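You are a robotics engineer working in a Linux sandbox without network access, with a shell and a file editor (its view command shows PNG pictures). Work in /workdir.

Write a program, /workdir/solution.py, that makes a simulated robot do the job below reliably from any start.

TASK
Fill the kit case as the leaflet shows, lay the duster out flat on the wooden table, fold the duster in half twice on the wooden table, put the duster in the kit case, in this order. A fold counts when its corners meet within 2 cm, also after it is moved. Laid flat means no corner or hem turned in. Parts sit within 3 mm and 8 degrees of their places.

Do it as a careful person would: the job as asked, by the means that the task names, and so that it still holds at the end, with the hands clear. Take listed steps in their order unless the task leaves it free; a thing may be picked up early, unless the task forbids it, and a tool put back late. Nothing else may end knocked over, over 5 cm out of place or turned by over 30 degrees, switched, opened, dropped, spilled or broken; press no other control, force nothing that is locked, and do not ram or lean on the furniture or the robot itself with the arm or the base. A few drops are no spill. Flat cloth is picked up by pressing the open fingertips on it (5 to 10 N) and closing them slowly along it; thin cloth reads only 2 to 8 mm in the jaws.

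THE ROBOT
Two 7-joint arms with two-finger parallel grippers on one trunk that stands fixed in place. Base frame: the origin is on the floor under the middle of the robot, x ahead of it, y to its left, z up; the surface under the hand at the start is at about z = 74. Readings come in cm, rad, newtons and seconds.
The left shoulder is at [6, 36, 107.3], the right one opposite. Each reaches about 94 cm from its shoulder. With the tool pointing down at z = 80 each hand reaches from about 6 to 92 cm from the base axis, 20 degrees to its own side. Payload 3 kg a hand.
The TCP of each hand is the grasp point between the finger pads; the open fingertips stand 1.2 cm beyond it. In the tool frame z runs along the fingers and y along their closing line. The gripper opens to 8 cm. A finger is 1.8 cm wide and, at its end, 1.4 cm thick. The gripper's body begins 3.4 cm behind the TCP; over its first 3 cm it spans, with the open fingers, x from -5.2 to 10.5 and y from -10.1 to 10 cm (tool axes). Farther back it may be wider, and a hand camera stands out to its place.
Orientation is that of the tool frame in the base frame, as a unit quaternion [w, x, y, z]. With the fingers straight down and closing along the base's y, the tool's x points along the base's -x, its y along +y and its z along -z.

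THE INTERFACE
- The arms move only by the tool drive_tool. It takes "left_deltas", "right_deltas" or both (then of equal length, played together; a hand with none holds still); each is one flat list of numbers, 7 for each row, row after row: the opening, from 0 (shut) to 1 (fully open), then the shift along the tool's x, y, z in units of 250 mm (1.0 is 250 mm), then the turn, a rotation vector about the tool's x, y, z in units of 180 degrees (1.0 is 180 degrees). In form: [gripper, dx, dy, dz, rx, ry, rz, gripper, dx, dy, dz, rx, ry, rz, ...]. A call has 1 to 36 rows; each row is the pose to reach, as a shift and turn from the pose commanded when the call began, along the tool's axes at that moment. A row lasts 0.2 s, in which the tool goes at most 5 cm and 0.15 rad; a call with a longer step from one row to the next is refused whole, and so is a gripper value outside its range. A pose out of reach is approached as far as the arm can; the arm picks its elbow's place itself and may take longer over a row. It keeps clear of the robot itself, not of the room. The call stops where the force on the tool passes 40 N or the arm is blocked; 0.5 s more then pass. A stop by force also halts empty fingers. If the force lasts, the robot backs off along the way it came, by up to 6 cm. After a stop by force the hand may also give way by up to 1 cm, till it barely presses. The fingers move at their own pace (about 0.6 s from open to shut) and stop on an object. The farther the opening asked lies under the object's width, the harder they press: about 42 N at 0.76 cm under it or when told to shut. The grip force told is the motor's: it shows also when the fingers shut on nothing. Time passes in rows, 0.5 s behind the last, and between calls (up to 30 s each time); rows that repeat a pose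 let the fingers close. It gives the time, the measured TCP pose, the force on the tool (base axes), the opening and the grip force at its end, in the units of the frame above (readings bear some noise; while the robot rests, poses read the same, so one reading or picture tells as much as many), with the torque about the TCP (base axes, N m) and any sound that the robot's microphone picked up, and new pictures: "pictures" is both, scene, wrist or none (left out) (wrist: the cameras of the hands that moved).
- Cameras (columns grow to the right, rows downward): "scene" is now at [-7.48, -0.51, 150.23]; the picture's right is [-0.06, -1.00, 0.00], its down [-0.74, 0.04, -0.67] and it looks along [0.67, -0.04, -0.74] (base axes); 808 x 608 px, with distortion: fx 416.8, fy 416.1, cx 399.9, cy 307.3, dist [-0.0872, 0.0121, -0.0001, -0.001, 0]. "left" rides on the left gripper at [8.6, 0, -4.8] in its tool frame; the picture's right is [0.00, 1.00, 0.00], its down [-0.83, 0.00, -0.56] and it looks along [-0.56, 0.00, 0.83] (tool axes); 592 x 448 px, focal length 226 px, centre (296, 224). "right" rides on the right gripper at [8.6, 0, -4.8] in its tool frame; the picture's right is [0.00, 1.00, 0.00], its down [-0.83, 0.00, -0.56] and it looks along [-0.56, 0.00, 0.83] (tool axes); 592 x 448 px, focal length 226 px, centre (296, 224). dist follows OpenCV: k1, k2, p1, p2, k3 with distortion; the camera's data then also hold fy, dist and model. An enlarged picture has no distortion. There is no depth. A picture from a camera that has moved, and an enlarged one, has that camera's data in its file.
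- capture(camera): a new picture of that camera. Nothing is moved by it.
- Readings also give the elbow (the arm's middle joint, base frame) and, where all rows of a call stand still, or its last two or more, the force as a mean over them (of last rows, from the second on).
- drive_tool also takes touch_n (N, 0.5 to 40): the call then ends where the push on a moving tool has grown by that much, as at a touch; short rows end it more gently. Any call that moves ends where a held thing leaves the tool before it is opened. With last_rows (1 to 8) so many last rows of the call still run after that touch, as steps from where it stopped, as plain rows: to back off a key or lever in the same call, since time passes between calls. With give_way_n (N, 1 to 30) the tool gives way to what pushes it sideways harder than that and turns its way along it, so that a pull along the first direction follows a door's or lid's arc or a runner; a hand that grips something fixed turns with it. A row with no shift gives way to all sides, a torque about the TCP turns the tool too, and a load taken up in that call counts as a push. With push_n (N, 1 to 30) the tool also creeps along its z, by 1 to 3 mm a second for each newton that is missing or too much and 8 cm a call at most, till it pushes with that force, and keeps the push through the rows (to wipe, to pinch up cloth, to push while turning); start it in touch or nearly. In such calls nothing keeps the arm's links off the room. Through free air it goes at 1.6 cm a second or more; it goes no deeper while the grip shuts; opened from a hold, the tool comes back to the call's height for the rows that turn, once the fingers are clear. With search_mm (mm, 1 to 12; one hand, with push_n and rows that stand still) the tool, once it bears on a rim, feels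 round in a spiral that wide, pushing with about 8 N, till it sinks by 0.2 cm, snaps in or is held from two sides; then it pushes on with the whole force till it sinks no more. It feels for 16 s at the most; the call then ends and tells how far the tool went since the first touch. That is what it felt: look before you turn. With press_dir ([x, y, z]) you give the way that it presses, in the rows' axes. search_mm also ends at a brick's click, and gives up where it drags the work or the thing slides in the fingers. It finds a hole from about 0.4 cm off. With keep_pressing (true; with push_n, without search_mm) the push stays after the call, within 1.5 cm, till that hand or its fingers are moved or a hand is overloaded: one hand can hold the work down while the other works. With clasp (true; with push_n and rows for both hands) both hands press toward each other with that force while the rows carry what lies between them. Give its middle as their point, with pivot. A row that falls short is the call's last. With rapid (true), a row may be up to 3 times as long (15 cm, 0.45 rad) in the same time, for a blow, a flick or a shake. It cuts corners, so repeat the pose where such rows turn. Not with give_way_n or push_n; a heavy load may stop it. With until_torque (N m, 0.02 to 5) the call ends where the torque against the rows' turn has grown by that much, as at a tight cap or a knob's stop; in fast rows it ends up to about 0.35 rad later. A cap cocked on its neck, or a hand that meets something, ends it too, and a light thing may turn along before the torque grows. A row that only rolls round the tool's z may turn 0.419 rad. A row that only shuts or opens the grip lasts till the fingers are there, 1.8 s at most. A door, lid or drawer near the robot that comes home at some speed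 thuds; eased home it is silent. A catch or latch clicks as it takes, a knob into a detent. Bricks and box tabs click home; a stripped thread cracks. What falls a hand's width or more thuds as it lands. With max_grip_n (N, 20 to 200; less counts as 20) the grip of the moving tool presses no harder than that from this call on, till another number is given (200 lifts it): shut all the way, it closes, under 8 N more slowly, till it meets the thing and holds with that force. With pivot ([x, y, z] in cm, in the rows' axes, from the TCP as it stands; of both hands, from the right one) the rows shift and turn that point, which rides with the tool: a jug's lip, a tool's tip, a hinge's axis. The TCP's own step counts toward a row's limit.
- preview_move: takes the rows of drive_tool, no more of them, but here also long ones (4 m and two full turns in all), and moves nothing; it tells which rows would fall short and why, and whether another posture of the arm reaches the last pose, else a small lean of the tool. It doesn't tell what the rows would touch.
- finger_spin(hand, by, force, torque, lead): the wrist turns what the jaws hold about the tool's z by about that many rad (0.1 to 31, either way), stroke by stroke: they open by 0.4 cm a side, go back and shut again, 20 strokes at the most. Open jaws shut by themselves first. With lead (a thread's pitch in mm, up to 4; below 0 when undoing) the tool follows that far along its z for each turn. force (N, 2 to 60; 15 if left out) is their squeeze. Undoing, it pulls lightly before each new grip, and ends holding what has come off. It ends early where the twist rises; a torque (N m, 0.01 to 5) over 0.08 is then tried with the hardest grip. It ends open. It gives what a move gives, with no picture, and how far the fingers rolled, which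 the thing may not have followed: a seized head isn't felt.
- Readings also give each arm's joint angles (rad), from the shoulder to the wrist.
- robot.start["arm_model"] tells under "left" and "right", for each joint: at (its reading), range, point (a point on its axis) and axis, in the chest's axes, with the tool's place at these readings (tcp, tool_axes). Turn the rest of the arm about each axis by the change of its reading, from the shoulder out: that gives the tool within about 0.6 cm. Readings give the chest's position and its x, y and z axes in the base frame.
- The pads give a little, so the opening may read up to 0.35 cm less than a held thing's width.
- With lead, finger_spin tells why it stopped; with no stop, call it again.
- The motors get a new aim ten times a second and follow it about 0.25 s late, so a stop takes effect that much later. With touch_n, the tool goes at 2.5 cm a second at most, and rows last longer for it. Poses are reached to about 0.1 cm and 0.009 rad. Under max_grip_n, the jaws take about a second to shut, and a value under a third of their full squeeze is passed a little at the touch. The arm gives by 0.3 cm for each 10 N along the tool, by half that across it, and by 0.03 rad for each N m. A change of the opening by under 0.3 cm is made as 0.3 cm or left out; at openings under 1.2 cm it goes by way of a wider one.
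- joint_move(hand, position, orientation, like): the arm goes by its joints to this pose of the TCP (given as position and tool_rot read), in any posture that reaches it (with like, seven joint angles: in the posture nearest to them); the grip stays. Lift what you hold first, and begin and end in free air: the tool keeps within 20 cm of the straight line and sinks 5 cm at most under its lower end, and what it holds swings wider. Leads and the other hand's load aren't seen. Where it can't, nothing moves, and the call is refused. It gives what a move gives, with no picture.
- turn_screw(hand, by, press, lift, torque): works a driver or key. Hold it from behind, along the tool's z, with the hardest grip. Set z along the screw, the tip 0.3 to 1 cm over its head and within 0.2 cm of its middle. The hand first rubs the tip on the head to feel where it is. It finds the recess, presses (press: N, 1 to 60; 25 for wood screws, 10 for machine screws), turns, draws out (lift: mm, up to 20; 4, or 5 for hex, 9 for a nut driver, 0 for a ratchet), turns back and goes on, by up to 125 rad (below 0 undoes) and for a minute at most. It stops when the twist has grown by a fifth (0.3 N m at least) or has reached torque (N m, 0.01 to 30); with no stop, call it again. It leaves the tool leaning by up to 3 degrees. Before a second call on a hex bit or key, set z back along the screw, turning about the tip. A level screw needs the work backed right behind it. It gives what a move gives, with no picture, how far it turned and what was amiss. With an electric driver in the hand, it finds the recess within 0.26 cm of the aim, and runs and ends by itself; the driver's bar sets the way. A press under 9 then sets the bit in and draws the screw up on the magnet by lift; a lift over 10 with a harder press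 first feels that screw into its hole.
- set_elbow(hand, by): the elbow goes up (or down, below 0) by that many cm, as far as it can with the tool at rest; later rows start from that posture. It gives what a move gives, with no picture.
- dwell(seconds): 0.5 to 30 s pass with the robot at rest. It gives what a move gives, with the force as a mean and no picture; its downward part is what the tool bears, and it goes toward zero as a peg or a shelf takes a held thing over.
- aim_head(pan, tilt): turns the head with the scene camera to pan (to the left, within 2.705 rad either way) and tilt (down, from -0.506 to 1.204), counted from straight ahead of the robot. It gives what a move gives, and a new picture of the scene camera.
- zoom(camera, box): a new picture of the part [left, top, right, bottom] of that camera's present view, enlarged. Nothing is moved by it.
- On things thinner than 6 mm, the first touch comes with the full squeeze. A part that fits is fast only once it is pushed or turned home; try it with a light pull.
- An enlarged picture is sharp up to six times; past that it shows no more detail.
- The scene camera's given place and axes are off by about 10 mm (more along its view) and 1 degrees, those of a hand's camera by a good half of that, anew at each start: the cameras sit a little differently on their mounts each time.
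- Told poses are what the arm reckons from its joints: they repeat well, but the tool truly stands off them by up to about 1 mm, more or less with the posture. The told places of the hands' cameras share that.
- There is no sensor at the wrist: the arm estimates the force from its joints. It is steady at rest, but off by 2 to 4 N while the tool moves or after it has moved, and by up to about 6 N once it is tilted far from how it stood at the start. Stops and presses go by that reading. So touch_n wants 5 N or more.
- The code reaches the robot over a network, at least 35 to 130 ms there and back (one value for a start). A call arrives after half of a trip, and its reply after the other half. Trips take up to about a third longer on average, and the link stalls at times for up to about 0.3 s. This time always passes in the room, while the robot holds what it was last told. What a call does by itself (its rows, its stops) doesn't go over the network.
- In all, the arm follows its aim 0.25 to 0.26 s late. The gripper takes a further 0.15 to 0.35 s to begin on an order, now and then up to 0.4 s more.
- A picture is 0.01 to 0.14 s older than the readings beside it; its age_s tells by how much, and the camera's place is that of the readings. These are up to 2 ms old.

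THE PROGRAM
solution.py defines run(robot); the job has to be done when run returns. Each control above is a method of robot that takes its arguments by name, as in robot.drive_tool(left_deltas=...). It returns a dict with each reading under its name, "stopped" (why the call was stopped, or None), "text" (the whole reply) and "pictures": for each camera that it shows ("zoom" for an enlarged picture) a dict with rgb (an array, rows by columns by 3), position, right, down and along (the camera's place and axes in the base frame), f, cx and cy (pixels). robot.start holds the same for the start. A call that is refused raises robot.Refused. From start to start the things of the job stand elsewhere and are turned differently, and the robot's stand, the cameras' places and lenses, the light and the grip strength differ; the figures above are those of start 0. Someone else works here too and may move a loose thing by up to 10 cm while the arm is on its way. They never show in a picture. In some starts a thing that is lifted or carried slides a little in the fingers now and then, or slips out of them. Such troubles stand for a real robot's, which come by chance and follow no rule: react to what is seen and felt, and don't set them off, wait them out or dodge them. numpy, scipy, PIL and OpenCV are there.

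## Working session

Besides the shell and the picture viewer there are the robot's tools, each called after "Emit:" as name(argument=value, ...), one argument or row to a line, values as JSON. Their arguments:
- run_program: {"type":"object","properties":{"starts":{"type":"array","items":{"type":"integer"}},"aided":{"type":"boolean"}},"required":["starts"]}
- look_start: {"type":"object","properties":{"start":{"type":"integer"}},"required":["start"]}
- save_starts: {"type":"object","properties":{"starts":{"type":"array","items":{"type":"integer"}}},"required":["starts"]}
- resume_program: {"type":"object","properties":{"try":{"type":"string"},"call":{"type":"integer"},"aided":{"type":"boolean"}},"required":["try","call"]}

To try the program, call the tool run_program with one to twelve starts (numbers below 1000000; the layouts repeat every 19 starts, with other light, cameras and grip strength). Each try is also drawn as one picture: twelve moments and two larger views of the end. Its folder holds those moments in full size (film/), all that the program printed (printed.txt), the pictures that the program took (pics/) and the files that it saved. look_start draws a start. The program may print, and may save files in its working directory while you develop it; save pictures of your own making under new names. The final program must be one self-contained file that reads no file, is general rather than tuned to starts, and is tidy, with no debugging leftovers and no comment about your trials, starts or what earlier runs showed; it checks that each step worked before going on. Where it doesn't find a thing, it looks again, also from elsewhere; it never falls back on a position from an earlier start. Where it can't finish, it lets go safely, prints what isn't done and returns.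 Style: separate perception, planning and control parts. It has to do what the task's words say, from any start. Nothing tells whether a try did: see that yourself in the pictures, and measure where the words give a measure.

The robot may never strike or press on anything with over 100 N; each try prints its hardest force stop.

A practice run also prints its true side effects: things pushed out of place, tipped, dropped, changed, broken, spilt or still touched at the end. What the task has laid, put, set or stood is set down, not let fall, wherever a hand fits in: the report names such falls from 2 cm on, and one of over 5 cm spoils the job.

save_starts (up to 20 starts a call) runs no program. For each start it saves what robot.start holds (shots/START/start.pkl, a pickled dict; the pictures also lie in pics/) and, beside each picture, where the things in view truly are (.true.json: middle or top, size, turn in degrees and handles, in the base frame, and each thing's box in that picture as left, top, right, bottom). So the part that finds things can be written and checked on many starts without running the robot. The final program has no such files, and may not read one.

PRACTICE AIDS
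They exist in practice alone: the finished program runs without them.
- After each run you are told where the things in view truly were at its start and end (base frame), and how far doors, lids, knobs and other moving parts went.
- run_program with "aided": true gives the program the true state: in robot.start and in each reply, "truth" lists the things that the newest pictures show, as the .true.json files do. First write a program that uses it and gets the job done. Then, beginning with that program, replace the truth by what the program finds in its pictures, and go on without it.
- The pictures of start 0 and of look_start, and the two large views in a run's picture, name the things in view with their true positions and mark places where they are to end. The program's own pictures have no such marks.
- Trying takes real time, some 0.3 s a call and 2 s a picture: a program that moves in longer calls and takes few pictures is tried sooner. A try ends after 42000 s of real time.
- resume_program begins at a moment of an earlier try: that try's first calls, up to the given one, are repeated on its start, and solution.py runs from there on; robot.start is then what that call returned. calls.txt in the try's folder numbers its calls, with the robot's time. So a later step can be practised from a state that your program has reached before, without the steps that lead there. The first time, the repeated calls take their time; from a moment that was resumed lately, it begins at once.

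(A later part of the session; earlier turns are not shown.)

```bash
cd /workdir && cat src/e_sheet.py src/h_plan_duster.py
```

```text
DUSTER_SIDE = 33.3
OUTLINE_STEP = 0.25


class Tip:
    """A convex corner of the duster's outline; `crisp` if two hems lie flat and meet in it."""

    def __init__(self, index, place, angle, inward, runs=(0.0, 0.0), crisp=False):
        self.index, self.place, self.angle, self.inward = index, place, angle, inward
        self.runs, self.crisp = runs, crisp


class Sheet:
    """The duster's outline as it is seen from above."""

    def __init__(self, plan, threshold=0.2):
        self.low, self.cell = plan.low, plan.cell
        blue = cv2.GaussianBlur(blueness(plan.rgb), (0, 0), 1) * plan.seen
        mask = ndimage.binary_opening(blue > threshold, iterations=2)
        mask = ndimage.binary_fill_holes(largest_patch(mask, blue > 0.33))
        self.area = mask.sum() * self.cell ** 2
        self.found = self.area > 60
        if not self.found:
            return
        self.cut = not ndimage.binary_erosion(plan.seen, iterations=3)[mask].all()
        self.middle = plan.places[mask].mean(0)
        self.inside = self.cell * np.where(mask, ndimage.distance_transform_edt(mask) - 0.5,
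                                           0.5 - ndimage.distance_transform_edt(~mask))
        self.outline = self.trace(mask)
        self.tips = self.find_tips()

    def trace(self, mask):
        """Evenly spaced points round the mask, counter-clockwise."""
        contours = cv2.findContours(np.uint8(mask), cv2.RETR_EXTERNAL, cv2.CHAIN_APPROX_NONE)[0]
        ring = self.low + self.cell * max(contours, key=len)[:, 0, ::-1]
        if cv2.contourArea(np.float32(ring), True) < 0:
            ring = ring[::-1]
        ring = ndimage.uniform_filter1d(ring, 3, axis=0, mode="wrap")
        way = np.r_[0, np.cumsum(np.linalg.norm(np.diff(ring, axis=0), axis=1))]
        steps = np.arange(0, way[-1], OUTLINE_STEP)
        return np.stack([np.interp(steps, way, ring[:, k]) for k in (0, 1)], 1)

    def depth(self, points):
        """How far points lie inside the outline."""
        cells = (np.asarray(points, float)[..., :2] - self.low) / self.cell
        return ndimage.map_coordinates(self.inside, np.moveaxis(np.atleast_2d(cells), -1, 0),
                                       order=1, cval=-9.0)

    def stretch(self, first, count):
        return self.outline[(first + np.sign(count) * np.arange(abs(count) + 1)) % len(self.outline)]

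    @staticmethod
    def bulge(line):
        """How far a stretch of the outline strays from its chord."""
        return float(np.abs((line - line[0]) @ perp(unit(line[-1] - line[0]))).max())

    def straight_run(self, index, way):
        count = 8
        while count < 150 and self.bulge(self.stretch(index, way * (count + 4))) < 0.8:
            count += 4
        return count * OUTLINE_STEP

    def find_tips(self, span=12):
        ahead, behind = (np.roll(self.outline, k, 0) - self.outline for k in (-span, span))
        angles = np.degrees(np.arctan2(behind[:, 1], behind[:, 0])
                            - np.arctan2(ahead[:, 1], ahead[:, 0])) % 360
        sharpest = ndimage.minimum_filter1d(angles, 2 * span + 1, mode="wrap")
        return [Tip(i, self.outline[i], angles[i], heading(bearing(ahead[i]) + angles[i] / 2),
                    (self.straight_run(i, -1), self.straight_run(i, 1)), self.is_crisp(i))
                for i in np.flatnonzero((angles == sharpest) & (angles < 140))]

    def is_crisp(self, index):
        sides = [self.stretch(index + 4 * way, 28 * way) for way in (-1, 1)]
        ways = [unit(side[-6:].mean(0) - side[:6].mean(0)) for side in sides]
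        across = [side @ perp(way) for side, way in zip(sides, ways)]
        if max(np.abs(values - values.mean()).max() for values in across) > 0.19 or abs(
                ways[0] @ ways[1]) > 0.3:
            return False
        apex = np.linalg.solve([perp(way) for way in ways], [values.mean() for values in across])
        return dist(apex, self.outline[index]) < 0.55

    def tip_near(self, point):
        return min(self.tips, key=lambda tip: dist(tip.place, point[:2]))

    def tip_at(self, index):
        """Any point of the outline, treated as a tip."""
        index %= len(self.outline)
        along = unit(self.stretch(index, 8)[-1] - self.stretch(index, -8)[-1])
        return Tip(index, self.outline[index], 180.0, perp(along))

    def quadrilateral(self):
        """The corners of the four straight lines that most of the outline follows.

        They run counter-clockwise from the far right one.
        """
        box = cv2.boxPoints(cv2.minAreaRect(np.float32(self.outline)))
        angles = wrap(bearing(box[1] - box[0]), 90) + np.array([0.0, 90, 180, 270])
        offsets = (self.outline @ heading(angles)).max(0)
        for _ in range(3):
            side = (self.outline @ heading(angles) - offsets).argmax(1)
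            fit = optimize.least_squares(
                lambda q: np.r_[(self.outline * heading(q[4:][side]).T).sum(1) - q[side],
                                (q[4:] - angles) / 20],
                [*offsets, *angles], loss="soft_l1", f_scale=0.2).x
            offsets, angles = fit[:4], fit[4:]
        return np.array([np.linalg.solve(heading(angles[[k - 1, k]]).T, offsets[[k - 1, k]])
                         for k in range(4)])

    def sides(self):
        corners = self.quadrilateral()
        return np.linalg.norm(corners - np.roll(corners, 1, 0), axis=1)

    def shortfall(self):
        """How far the outline falls short of the duster's full spread, at its worst."""
        corners = self.quadrilateral()
        rim = np.linspace(corners, np.roll(corners, 1, 0), 20).reshape(-1, 2)
        return float(max(-self.depth(rim).min(), (DUSTER_SIDE - self.sides().min()) * 0.6))

    def reach(self, start, way):
        """How far the outline lies from a point inside it, in the direction `way`."""
        lengths = np.arange(0, 50, 0.05)
        return float(lengths[np.argmax(self.depth(start + np.outer(lengths, way)) < 0)])

    def middle_line(self):
        """For the duster folded once, its hems toward the robot: the middles of its crease and hems.

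        None if the outline isn't that of a half.
        """
        corners, sides = self.quadrilateral(), self.sides()
        if sides[1::2].min() < DUSTER_SIDE - 1.5 or np.abs(sides[::2] - DUSTER_SIDE / 2).max() > 1.6:
            return None
        crease, hem = corners[:2].mean(0), corners[2:].mean(0)
        out = unit(hem - crease)
        beyond = min(self.reach(hem - out * 4 + perp(out) * aside, out) for aside in (-4.6, 4.6)) - 4
        return crease, hem + out * beyond

    def is_quarter(self):
        """Whether the outline is that of the duster neatly folded twice."""
        return bool(np.all(np.abs(self.sides() - DUSTER_SIDE / 2) < 1.6))


PINCH_Z = TABLE_Z + FINGERTIP + 0.2
HALF_FOLD = DUSTER_SIDE / 2


def cheapest(choices):
    """The things of (cost, thing) pairs, the cheapest first."""
    return [thing for _, thing in sorted(choices, key=lambda choice: choice[0])]


class Pinch:
    """Where open fingertips close on the cloth: pressed on it, or with no `push`, from either side of it."""

    def __init__(self, site, yaw, pitch, opening, push=7.0):
        tips = Pose((0, 0, 0), yaw, pitch).place([0, 0, FINGERTIP])
        self.pose = resting(Pose(at(site, 0) - tips, yaw, pitch), opening, TABLE_Z + 0.15)
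        self.opening, self.push = opening, push

    def fingertips(self):
        """The corners of the two fingertips' ends."""
        half = self.opening / 2
        return self.pose.place([[[x, side * y, FINGERTIP] for x in (-0.9, 0.9) for y in (half, half + 1.4)]
                                for side in (-1, 1)])


def poses_of(pinches):
    return {hand: pinch.pose for hand, pinch in pinches.items()}


class Pair:
    """Two hands that hold the duster between them, and move as one."""

    def __init__(self, step):
        across = (step["left"].position - step["right"].position)[:2]
        self.middle = (step["left"].position + step["right"].position)[:2] / 2
        self.span = float(np.linalg.norm(across))
        self.turn = wrap(bearing(across) - 90)
        self.angles = {hand: unwound(hand, step[hand]).angles - [self.turn, 0, 0] for hand in HANDS}

    def eased(self, share, lean):
        """The pair with its hands turned along the held edge by a share, and leaning toward the robot."""
        pair = copy.copy(self)
        pair.angles = {hand: np.array([yaw - share * wrap(yaw, 180), -lean * np.sign(heading(yaw)[0]), 0])
                       for hand, (yaw, _, _) in self.angles.items()}
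        return pair

    def step(self, middle, z, span=None, turn=0.0):
        half = heading(90 + turn) * (self.span if span is None else span) / 2
        return {hand: leaned_into_reach(hand, Pose(at(middle + SIDE[hand] * half, z),
                                                   *self.angles[hand] + [turn, 0, 0]))
                for hand in HANDS}

    def can_turn(self, middle, turn=0.0):
        """Whether both wrists get to this turn without unwinding."""
        return all(abs(self.angles[hand][0] + turn - WRIST_MIDDLE[hand]
                       - bearing(pose.position - SHOULDER[hand])) < 150
                   for hand, pose in self.step(middle, 100, None, turn).items())

    def swing(self, middle, low, high, turn=0.0):
        """Steps that lift the duster straight up to `low`, then carry and turn it on the way up."""
        return [self.step(self.middle + (middle - self.middle) * share, low + (high - low) * share ** 0.7,
                          None, self.turn + (turn - self.turn) * share) for share in np.linspace(0, 1, 6)]


def landed(step):
    """The step with the hands so low that their fingers can just open."""
    return {hand: resting(pose, 7.0, TABLE_Z + 0.45) for hand, pose in step.items()}


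class Spread:
    """A plan to hold the duster up taut by two tips, and to draw it down on the table.

    Its lower edge lands at x = `first`, and the hands end at x = `last`.
    """

    def __init__(self, pinches, pair, lane, first, last, drop):
        self.pinches, self.pair, self.lane, self.first, self.last = pinches, pair, lane, first, last
        self.way = np.sign(last - first)
        self.touch_z = PINCH_Z + drop
        self.hang = np.array([min(first, last) + (12 if self.way > 0 else 20), lane])

    def lift(self):
        return Pair(poses_of(self.pinches)).swing(self.hang, 90, self.touch_z + 2.5)

    def stretched(self):
        pair = Pair(poses_of(self.pinches))
        return pair.step(self.hang, self.touch_z + 2.5, min(pair.span + 14, 44))

    def lay(self, span):
        first, last, way, z = self.first, self.last, self.way, self.touch_z
        slope = np.linspace((first + way * 3.5, z - 2), (last - way * 1.5, PINCH_Z + 1.5), 4)
        steps = [self.pair.step((x, self.lane + max(span - 31, 0) / 2), height, span)
                 for x, height in ((first, z + 2.5), (first + way * 0.5, z), *slope, (last, PINCH_Z))]
        return steps[:-1] + [landed(steps[-1])]


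class Fold:
    """A plan to lift the duster by its middle line, and to lay it down doubled round `centre`.

    The hanging halves are drawn in over the table's front edge, which brushes both backward.
    Where they bend on to the table, the layers shift against each other; so the hands lean
    forward, and bend them as much the other way.
    """
    LEAN = 72

    def __init__(self, pinches, front, centre, stretch, parting):
        self.pinches, self.front, self.centre = pinches, front, centre
        self.parting = parting       # how far the fingers open as they push the crease over
        self.pair = Pair(poses_of(pinches))
        self.pair.span += stretch
        self.gathered = max(pinch.opening for pinch in pinches.values()) / 2

    def leaning(self, x, z):
        """A step in which the hands lean as far as the table and their reach let them."""
        upright = self.pair.step(np.array([x, self.centre[1]]), z)
        for lean in range(self.LEAN, -1, -3):
            step = {hand: pose.turned([0, 1, 0], lean) for hand, pose in upright.items()}
            if all(clearance([], pose, 0.0) > 0.8 and arm_stretch(hand, pose) < 70 for hand, pose in step.items()):
                break
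        return step

    def lift(self):
        z = PINCH_Z + HALF_FOLD - self.gathered + 3.2
        return self.pair.swing(np.array([self.front + 5, self.centre[1]]), z, z) + [
            self.leaning(self.front + x, z) for x in (2, -0.5)]

    def lay(self):
        z = PINCH_Z + HALF_FOLD - self.gathered - 3.5
        end = self.centre + [HALF_FOLD / 2 - self.gathered + 0.7, 0]
        places = [(self.front - 0.5, z), (self.front + 4, z),
                  *np.linspace((self.front + 9, z), (end[0], PINCH_Z + 0.9), 6)[:-1]]
        return [self.leaning(*place) for place in places] + [landed(self.pair.step(end, PINCH_Z))]


def hems(sheet):
    """(cost, tip, tip) of the stretches of the outline that may be hems, counter-clockwise."""
    ends = [sheet.tip_at(tip.index + way * int(run / OUTLINE_STEP - 3))
            for tip in sheet.tips if tip.crisp for way, run in zip((-1, 1), tip.runs)]
    ends = [end for end in ends if dist(end.place, sheet.tip_near(end.place).place) > 4]
    found = []
    for a, b in itertools.permutations(sheet.tips + ends, 2):
        length, count = dist(a.place, b.place), (b.index - a.index) % len(sheet.outline)
        crisp = a.crisp + b.crisp
        if (DUSTER_SIDE - (14 if crisp else 7) < length < DUSTER_SIDE + 2.5
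                and count * OUTLINE_STEP < 1.4 * length):
            blunt = sum(np.clip(tip.angle - 95, 0, 45) + max(75 - tip.angle, 0) / 2 for tip in (a, b))
            found.append((abs(length - DUSTER_SIDE) * (0.5 if crisp else 1) + blunt / 12 - 6 * crisp
                          + sheet.bulge(sheet.stretch(a.index, count)), a, b))
    return found


def likely_corners(sheet):
    """The tips: first those that stand out like the duster's own corners and lie near the robot."""
    return cheapest((max(tip.angle, 90) - 40 * tip.crisp - 4 * np.clip(min(tip.runs), 10, 20)
                     - 2 * dist(tip.place, sheet.middle) + tip.place[0], tip) for tip in sheet.tips)


def kite_flank(sheet, head):
    """The point on the side of the trailing end, after the duster was dragged by `head`."""
    spokes = sheet.outline - head.place
    reach = np.linalg.norm(spokes, axis=1)
    aside = np.abs(spokes @ perp(unit(spokes[reach.argmax()])))
    return sheet.tip_at(int(np.where(reach > min(DUSTER_SIDE, reach.max() - 3), aside, -1).argmax()))


class DusterPlanner:
    """Works out where the hands take the duster, and where they lay it down."""

    def __init__(self, table, case):
        self.table, self.case = table, case
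        self.obstacles = fixtures(table) + case_solids(case) + [
            Solid.box(case.place([ROW_X, 0], TABLE_Z), [3.0, 10.0, 10.0], about(UP, case.yaw))]
        self.case_side = case.place([CASE_HALF, CASE_HALF * [-1, 1]])[:, 1].max()
        self.lane = max(self.case_side + 20, 0.0)
        self.refused = []            # (hand, pose) of pinches that the arms couldn't get to

    def allows(self, pinches):
        """Whether the hands fit at these pinches, with their fingertips on the table."""
        step = poses_of(pinches)
        if any(hand in step and dist(step[hand].position, pose.position) < 2
               and dist(step[hand].axes, pose.axes) < 0.15 for hand, pose in self.refused):
            return False
        return (all(self.table.holds(pinch.fingertips(), -0.3).all()
                    and is_free(self.obstacles, {hand: pinch.pose}, pinch.opening)
                    for hand, pinch in pinches.items())
                and (len(step) < 2 or min(arms_gap({hand: pose.raised_to(z) for hand, pose in step.items()})
                                          for z in (PINCH_Z, 90)) > 0.6))

    def pinches(self, hand, sheet, tip):
        """(cost, pinch) of the ways to take a tip: best across it, else along one of its edges."""
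        half = np.radians(tip.angle / 2)
        depth = np.clip(3.3 / np.tan(half) - 0.9, 1.4, 4.0)
        ways = [(abs(skew) / 12, skew, depth, 0.55 * np.sign(skew) * np.sin(2 * half)) for skew in (0, -15, 15)]
        if tip.angle < 125:
            along = 2.8 + 1.4 / np.tan(2 * half)
            ways += [(4.0, side * (90 - tip.angle / 2), along * np.cos(half) + 1.4 * np.sin(half),
                      side * (along * np.sin(half) - 1.4 * np.cos(half))) for side in (-1, 1)]
        choices = []
        for (cost, skew, inside, aside), flip in itertools.product(ways, (0, 180)):
            site = tip.place + tip.inward * inside - perp(tip.inward) * aside
            tries = ((more + abs(pitch) / 12, Pinch(site + tip.inward * more, bearing(tip.inward) + skew + flip,
                                                    pitch, 5.0))
                     for more in (0, 1, 2, 3.5, 5) for pitch in (0, -12, 12, -24, 24))
            choices += itertools.islice(((cost + more + (wrist_turn(hand, pinch.pose) / 120) ** 2, pinch)
                                         for more, pinch in tries if self.allows({hand: pinch})), 1)
        for _, pinch in choices:
            if max(sheet.depth(corners).max() for corners in pinch.fingertips()) < 0.1:
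                pinch.push = 0.0
        return choices

    def drag(self, hand):
        """Steps that hang the duster from one hand and draw it out along the table, to the left."""
        x, y = self.table.front + 16, np.clip(self.case_side + 10, -16, self.table.left - 52)
        places = ((x, y, 123), (x, y + 3, 118), (x, y + 24, 94), (x, y + 45, PINCH_Z + 1))
        if hand == "right":
            places = ((x, self.lane - 5, 100), (x, self.lane + 10, PINCH_Z + 2))
        return [{hand: leaned_into_reach(hand, Pose(place, WRIST_MIDDLE[hand]))} for place in places]

    def spread(self, sheet, a, b, is_hem):
        """The best plan to spread the duster from two tips, or None.

        A hem is laid with the same face up if that can be done, since turning it over twists its corners.
        """
        rated = []
        for behind, tips in ((False, (a, b)), (True, (b, a))):
            turn = wrap(bearing(tips[0].place - tips[1].place) - 90)
            choices = (self.pinches(hand, sheet, tip) if abs(turn) < 115 else [] for hand, tip in zip(HANDS, tips))
            for (first, left), (second, right) in itertools.product(*choices):
                askew = sum(abs(wrap(pinch.pose.yaw - turn)) for pinch in (left, right))
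                rated.append((first + second + (turn / 70) ** 2 + askew / 120 + 3 * (behind and is_hem),
                              ({"left": left, "right": right}, behind and is_hem)))
        middle, across = (self.table.front + 14, self.lane + 4), perp(unit(b.place - a.place))
        options = list(itertools.islice(
            ((pinches, away) for pinches, away in cheapest(rated)
             if Pair(poses_of(pinches)).can_turn(middle) and self.allows(pinches)), 10))
        plans = (self.fit_spread(pinches, away, abs((Pair(poses_of(pinches)).middle - a.place) @ across))
                 for pinches, away in options + [(pinches, False) for pinches, away in options[:3] if away])
        return next(filter(None, plans), None)

    def fit_spread(self, pinches, away, inset):
        """The plan that lays the duster between the table's edge and the leaflet, or None."""
        pair, front, inset = Pair(poses_of(pinches)), self.table.front, np.clip(inset, 1.2, 3.0)
        for ease, lane in itertools.product(((0, 0), (0.5, 0), (1, 0), (1, 12), (1, 22)),
                                            self.lane + np.array([0, 4, 8])):
            back = self.table.clear_to(lane - 19, lane + 19) - 0.7
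            margin = np.clip(back - front - DUSTER_SIDE - 0.5, 1.7, 3.5)
            first, last = min(back, front + 42), front + margin + inset
            if away:
                first, last = front - 4, front + margin + DUSTER_SIDE - inset
            plan = Spread(pinches, pair.eased(*ease), lane, first, last, DUSTER_SIDE - inset)
            steps = plan.lay(DUSTER_SIDE - 2.5)
            if all(plan.pair.can_turn(np.array([x, lane])) and is_free(self.obstacles, step, 7.0)
                   for x, step in ((last, steps[-1]), (first, steps[0]))):
                return plan
        return None

    def fit_fold(self, pinches, centre, half_width, stretch, parting):
        """The plan that lays the doubled duster round `centre`, if it and the hands have room there."""
        plan = Fold(pinches, self.table.front, centre, stretch, parting)
        if (centre[1] - half_width > self.case_side + 1.5 and plan.pair.can_turn(centre)
                and all(is_free(self.obstacles, step, 3.0) for step in plan.lift()[-3:] + plan.lay())):
            return plan
        return None

    def first_fold(self, corners):
        """The plan for the flat duster with these corners, or None."""
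        right, left = (corners[0] + corners[3]) / 2, (corners[1] + corners[2]) / 2
        across = unit(left - right)
        pinches = {hand: Pinch(end - SIDE[hand] * across * 1.3, bearing(-SIDE[hand] * across), 0, 5.5)
                   for hand, end in (("left", left), ("right", right))}
        for x, y in itertools.product((14, 12.5, 16), (4, 7, 10, 1, 13)) if self.allows(pinches) else ():
            centre = np.array([self.table.front + x, self.lane + y])
            if all(self.second_fold(centre + [HALF_FOLD / 2 + off, 0.8], centre - [HALF_FOLD / 2 - off, 0])
                   for off in (-1, 1)):
                plan = self.fit_fold(pinches, centre, HALF_FOLD, 0.0, 3.0)
                if plan:
                    return plan
        return None

    def second_fold(self, crease, hem):
        """The plan for the strip, from the middles of its crease and of its hems, or None.

        The hands lean outward, so that their fingertips bite with an edge and gather both layers.
        """
        inward = unit(crease - hem)
        for lean in (18, 14, 10):
            pinches = {"left": Pinch(hem + inward * 1.7, bearing(inward), -18, FULL_OPENING, 10.0),
                       "right": Pinch(crease - inward * 1.55, bearing(-inward), -lean, 6.8, 10.0)}
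            for x, y in itertools.product((15, 13.5), (2, 5, -1, 8)) if self.allows(pinches) else ():
                centre = np.array([self.table.front + x, self.lane + y])
                plan = self.fit_fold(pinches, centre, HALF_FOLD / 2 + 3, 0.8, FULL_OPENING)
                if plan:
                    return plan
        return None

    def stack_pinch(self, square):
        """The right hand's pinch from either side of the folded duster's four corners, or None."""
        corners = square.quadrilateral()
        inward = unit(corners[0] - corners[2])
        along, across = square.outline @ inward, square.outline @ perp(inward)
        for depth in along.min() + np.arange(3.8, 2.0, -0.05):
            tip = across[along < depth]
            if np.ptp(tip) < FULL_OPENING - 0.5:
                break
        site = inward * (depth - 0.9) + perp(inward) * (tip.min() + tip.max()) / 2
        pinch = Pinch(site, bearing(inward), 0, FULL_OPENING, 0.0)
        return pinch if self.allows({"right": pinch}) else None

    def stow(self, pinch):
        """Steps that hang the folded duster from its corners, and steps that lay it along the tray's diagonal.

        The hand leans toward the cloth as far as this hangs down, so that it doesn't work loose.
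        """
        start, inward = pinch.pose, at(heading(pinch.pose.yaw), 0)
        lift = [Pose(start.position + inward * along + UP * up, start.yaw, pitch)
                for along, up, pitch in ((2, 6, 25), (7, 14, 45), (14, 25, 50))]
        middle, yaw = self.case.place(TRAY_MIDDLE, TRAY_Z), self.case.yaw + 45
        lay = [Pose(middle - at(heading(yaw), 0) * along + UP * up, yaw, pitch) for along, up, pitch in (
            (-8.5, 26, 50), (-8.5, 21, 50), (-3, 16, 45), (3.3, 9.5, 30), (9.1, 3, 10), (9.1, 1.5, 3))]
        return [[{"right": leaned_into_reach("right", pose)} for pose in poses] for poses in (lift + lay[:1], lay[1:])]
```

```bash
cd /workdir && cat src/k_arms.py src/m_place.py
```

```text
# =====================================================================================
# Control
# =====================================================================================

class Unfinished(Exception):
    """A part of the job can't be done."""


class Arms:
    """Moves the hands through steps in the base frame and keeps the latest readings."""
    ROWS, ROW_TURN = 36, 7.2

    def __init__(self, robot):
        self.robot = robot
        self.readings = dict(robot.start)
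        self.opening = {hand: self.width(hand) for hand in HANDS}
        self.obstacles = []
        self.stopped = None

    def pose(self, hand):
        return unwound(hand, Pose.read(self.readings, hand))

    def poses(self, hands=HANDS):
        return {hand: self.pose(hand) for hand in hands}

    def width(self, hand):
        return self.readings[hand + "_gripper_width"]

    def force(self, hand):
        return np.array(self.readings[hand + "_ft_force"])

    def is_at(self, step):
        return all(dist(self.pose(hand).position, pose.position) < 1.2
                   and np.linalg.norm(turn_between(self.pose(hand).axes, pose.axes)) < 0.06
                   for hand, pose in step.items())

    def deltas(self, rows, openings):
        """The robot's form of steps, each with an opening for every hand."""
        deltas = {}
        for hand, now in self.poses(rows[0]).items():
            turn, deltas[hand + "_deltas"] = np.zeros(3), []
            for row, opening in zip(rows, openings):
                turn = continued(turn, turn_between(now.axes, row[hand].axes))
                deltas[hand + "_deltas"] += map(float, (
                    np.clip(opening[hand] / FULL_OPENING, 0, 1),
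                    *(row[hand].position - now.position) @ now.axes / 25, *turn / np.pi))
        return deltas

    def send(self, rows, openings, **options):
        """Drives through short steps in one call; True unless it is stopped."""
        self.readings.update(self.robot.drive_tool(pictures="none", **self.deltas(rows, openings), **options))
        self.opening.update(openings[-1])
        self.stopped = self.readings["stopped"]
        return not self.stopped

    def move(self, *steps, pace=4.5, opening=None, **options):
        """Takes the hands through steps, `pace` cm a row; True if they arrive.

        The jaws go to `opening`, which may be a dict with a value for each hand.
        """
        hands = [hand for hand in HANDS if any(hand in step for step in steps)]
        for hand in hands:
            self.lift_elbow(hand)
        grip = {hand: self.opening[hand] if opening is None else opening for hand in hands}
        if isinstance(opening, dict):
            grip = {hand: opening[hand] for hand in hands}
        rows = interpolated(self.poses(hands), steps, pace, self.ROW_TURN)
        batches = (rows[first:first + self.ROWS] for first in range(0, len(rows), self.ROWS))
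        return all(self.send(batch, [grip] * len(batch), **options) and self.is_at(batch[-1])
                   for batch in batches)

    def can_follow(self, steps):
        """Whether the way through these steps is clear of the room, and the robot can take it."""
        samples = interpolated(self.poses(), steps, 6.0, 20.0)[1:]
        moving = {hand for step in steps for hand in step}
        if any(arms_gap(step) < 0.5 or min(clearance(self.obstacles, step[hand], 0.0) for hand in moving) < 0.3
               for step in samples):
            return False
        rows = interpolated(self.poses(), steps, 40.0, 70.0)[:self.ROWS]
        try:
            reply = self.robot.preview_move(**self.deltas(rows, [self.opening] * len(rows)))
        except self.robot.Refused:
            return False
        return "fall short" not in reply["text"]

    def travel(self, goal, onward=(), opening=None):
        """Takes hands through free air to a step, one first if need be, provided they can go onward."""
        routes = [[goal]] + [[{hand: goal[hand]}, goal] for hand in goal if len(goal) > 1]
        route = next((route for route in routes if self.can_follow([*route, *onward])), None)
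        return route is not None and self.move(*route, opening=opening)

    def lift_elbow(self, hand):
        """Brings an elbow back up that has wandered aside, so that it stays clear of the room."""
        pose = self.pose(hand)
        aside = perp(unit((pose.place([0, 0, -20.7]) - SHOULDER[hand])[:2]))
        if pose.position[2] > 81 and abs((self.readings[hand + "_elbow"] - SHOULDER[hand])[:2] @ aside) > 9:
            with contextlib.suppress(self.robot.Refused):
                self.readings.update(self.robot.set_elbow(hand=hand, by=20))

    def untangle(self, hand, pose):
        """Takes an arm by its joints to a pose, with the elbow up and the wrist unwound."""
        azimuth = np.radians(bearing(pose.position - SHOULDER[hand])) * -SIDE[hand]
        roll = azimuth + np.radians(unwound(hand, pose).yaw) * SIDE[hand]
        x, y, z, w = Rotation.from_matrix(pose.axes).as_quat()
        with contextlib.suppress(self.robot.Refused):
            self.readings.update(self.robot.joint_move(
                hand=hand, position=pose.position.tolist(), orientation=[w, x, y, z],
                like=[azimuth, -0.5, 0.0, 2.5, 0.0, 1.1, roll]))

    def jaws(self, hands, opening, rows=1, **options):
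        """Opens or shuts the fingers, evenly over so many rows."""
        return self.send([self.poses(hands)] * rows,
                         [{hand: self.opening[hand] + (opening - self.opening[hand]) * (k + 1) / rows
                           for hand in hands} for k in range(rows)], **options)

    def shift(self, hands, shift, **options):
        return self.move({hand: self.pose(hand).shifted(shift) for hand in hands}, **options)

    def rise(self, hands, z, **options):
        """Lifts those hands straight up that are lower than z."""
        low = {hand: leaned_into_reach(hand, pose.raised_to(z)) for hand, pose in self.poses(hands).items()
               if pose.position[2] < z - 0.5}
        return not low or self.move(low, **options)


class Eyes:
    """Takes pictures with the hands' cameras, corrected for their mounts and colour casts."""

    def __init__(self, robot):
        self.robot = robot
        self.mount = {hand: np.zeros(6) for hand in HANDS}
        self.gains = {}

    def corrected(self, hand, data):
        picture = Picture.read(data).remounted(self.mount[hand])
        return picture.tinted(self.gains.setdefault(hand, wood_gains(picture)))

    def look(self, hand):
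        return self.corrected(hand, self.robot.capture(camera=hand)["pictures"][hand])

    def enlarge(self, hand, picture, points, margin):
        """An enlarged picture of the points and their surroundings, which the present `picture` shows."""
        around = np.vstack([points + at(heading(angle) * margin * 1.4, 0) for angle in range(45, 360, 90)])
        return self.corrected(hand, self.robot.zoom(camera=hand, box=picture.box_round(around))["pictures"]["zoom"])


class Workplace:
    """The robot at its table: surveys it, and takes the hands about it."""
    LOOKOUTS = ((40, -34), (52, -18), (50, -48))
    RACK_VIEWS = {"right": ((-4, 2, 94, 0, 10), (-6, -2, 100, 70, 10), (-6, 3, 100, -80, 10)),
                  "left": ((-12, 20, 104, -30, 0), (-8, 24, 108, -90, 0), (-6, 24, 104, -140, 0))}

    def __init__(self, robot):
        self.arms, self.eyes = Arms(robot), Eyes(robot)
        self.case = self.table = None

    # ---- getting about

    def park(self, hand):
        """A pose in which a hand is out of the other's way and view."""
        if hand == "left":
            return Pose((34, 42, 112))
        return Pose((28, -42 if self.case is None else self.case.middle[1] - 13, 114))

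    def make_room_for(self, hand):
        other = HANDS[1 - HANDS.index(hand)]
        if not self.arms.is_at({other: self.park(other)}):
            self.go({other: self.park(other)})

    def go(self, goal, onward=(), opening=None):
        """Takes hands to a step by a free way: directly, from above, or from their parking places."""
        arms = self.arms
        over = {hand: leaned_into_reach(hand, pose.raised_to(max(pose.position[2], 104)))
                for hand, pose in goal.items()}
        arms.rise(goal, min(88, *(pose.position[2] for pose in goal.values())))
        if arms.travel(goal, onward, opening):
            return True
        for retreat in (False, True):
            arms.rise(goal, 104)
            for hand in goal if retreat else ():
                arms.travel({hand: self.park(hand)})
                arms.untangle(hand, self.park(hand))
            if arms.travel(over, [goal, *onward], opening) and arms.move(goal):
                return True
        return False

    def approach(self, step, opening, height=84):
        """Takes open hands down on a step from above."""
        above, near = ({hand: pose.raised_to(z(pose)) for hand, pose in step.items()}
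                       for z in (lambda pose: height, lambda pose: pose.position[2] + 2.5))
        return (self.go(above, [step], opening) and self.arms.move(near, pace=3.0)
                and self.arms.move(step, pace=1.3))

    # ---- surveying

    def find_case(self):
        for x, y in self.LOOKOUTS:
            self.go({"left": self.park("left"), "right": Pose((x, y, 114))})
            case, match = match_rack(self.eyes.look("right"), (x - 5, y - 41), (x + 60, y + 34),
                                     0.25, range(-30, 31, 5))
            if match > 0.7:
                return case
        raise Unfinished("the kit case can't be found")

    def overview(self):
        """Pictures of the whole table from both hands."""
        x, y = self.case.middle
        self.go({"left": Pose((x - 3, y + 45, 116), 0, 5),
                 "right": pulled_into_reach("right", Pose((x, y + 3, 112), 0, 10))})
        return {hand: self.eyes.look(hand) for hand in HANDS}

    def rack_views(self, hand):
        """Traced pictures of the empty rack from several sides."""
        views = []
        self.make_room_for(hand)
        for x, y, z, yaw, pitch in self.RACK_VIEWS[hand]:
            pose = Pose(self.case.place([ROW_X + x, y], z), yaw, pitch)
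            self.arms.move({hand: pulled_into_reach(hand, pose)})
            views.append(self.rack_view(hand, self.eyes.look(hand)))
        return views

    def rack_view(self, hand, picture):
        picture = self.eyes.enlarge(hand, picture, self.case.rack_corners(), 2.0)
        return picture, trace_rack(picture, self.case)

    def survey(self):
        """Finds the case and the table, and how the cameras sit on the hands."""
        for _ in range(3):
            self.eyes.mount = {hand: np.zeros(6) for hand in HANDS}
            self.case = self.find_case()
            overview = self.overview()
            views = {"right": [self.rack_view("right", overview["right"])] + self.rack_views("right"),
                     "left": self.rack_views("left")}
            views = {hand: [view for view in views[hand] if view[1]] for hand in HANDS}
            if len(views["right"]) < 3 or len(views["left"]) < 2:
                continue
            right, self.case, misfit = calibrate(views["right"], self.case)
            left, _, other_misfit = calibrate(views["left"], self.case, fixed=True)
            self.eyes.mount = {"left": left, "right": right}
            self.table = Table([overview[hand].remounted(self.eyes.mount[hand]) for hand in HANDS])
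            if self.table.found and max(misfit, other_misfit) < 0.04:
                self.arms.obstacles = fixtures(self.table) + case_solids(self.case)
                return
        raise Unfinished("the table and the case can't be measured")
```

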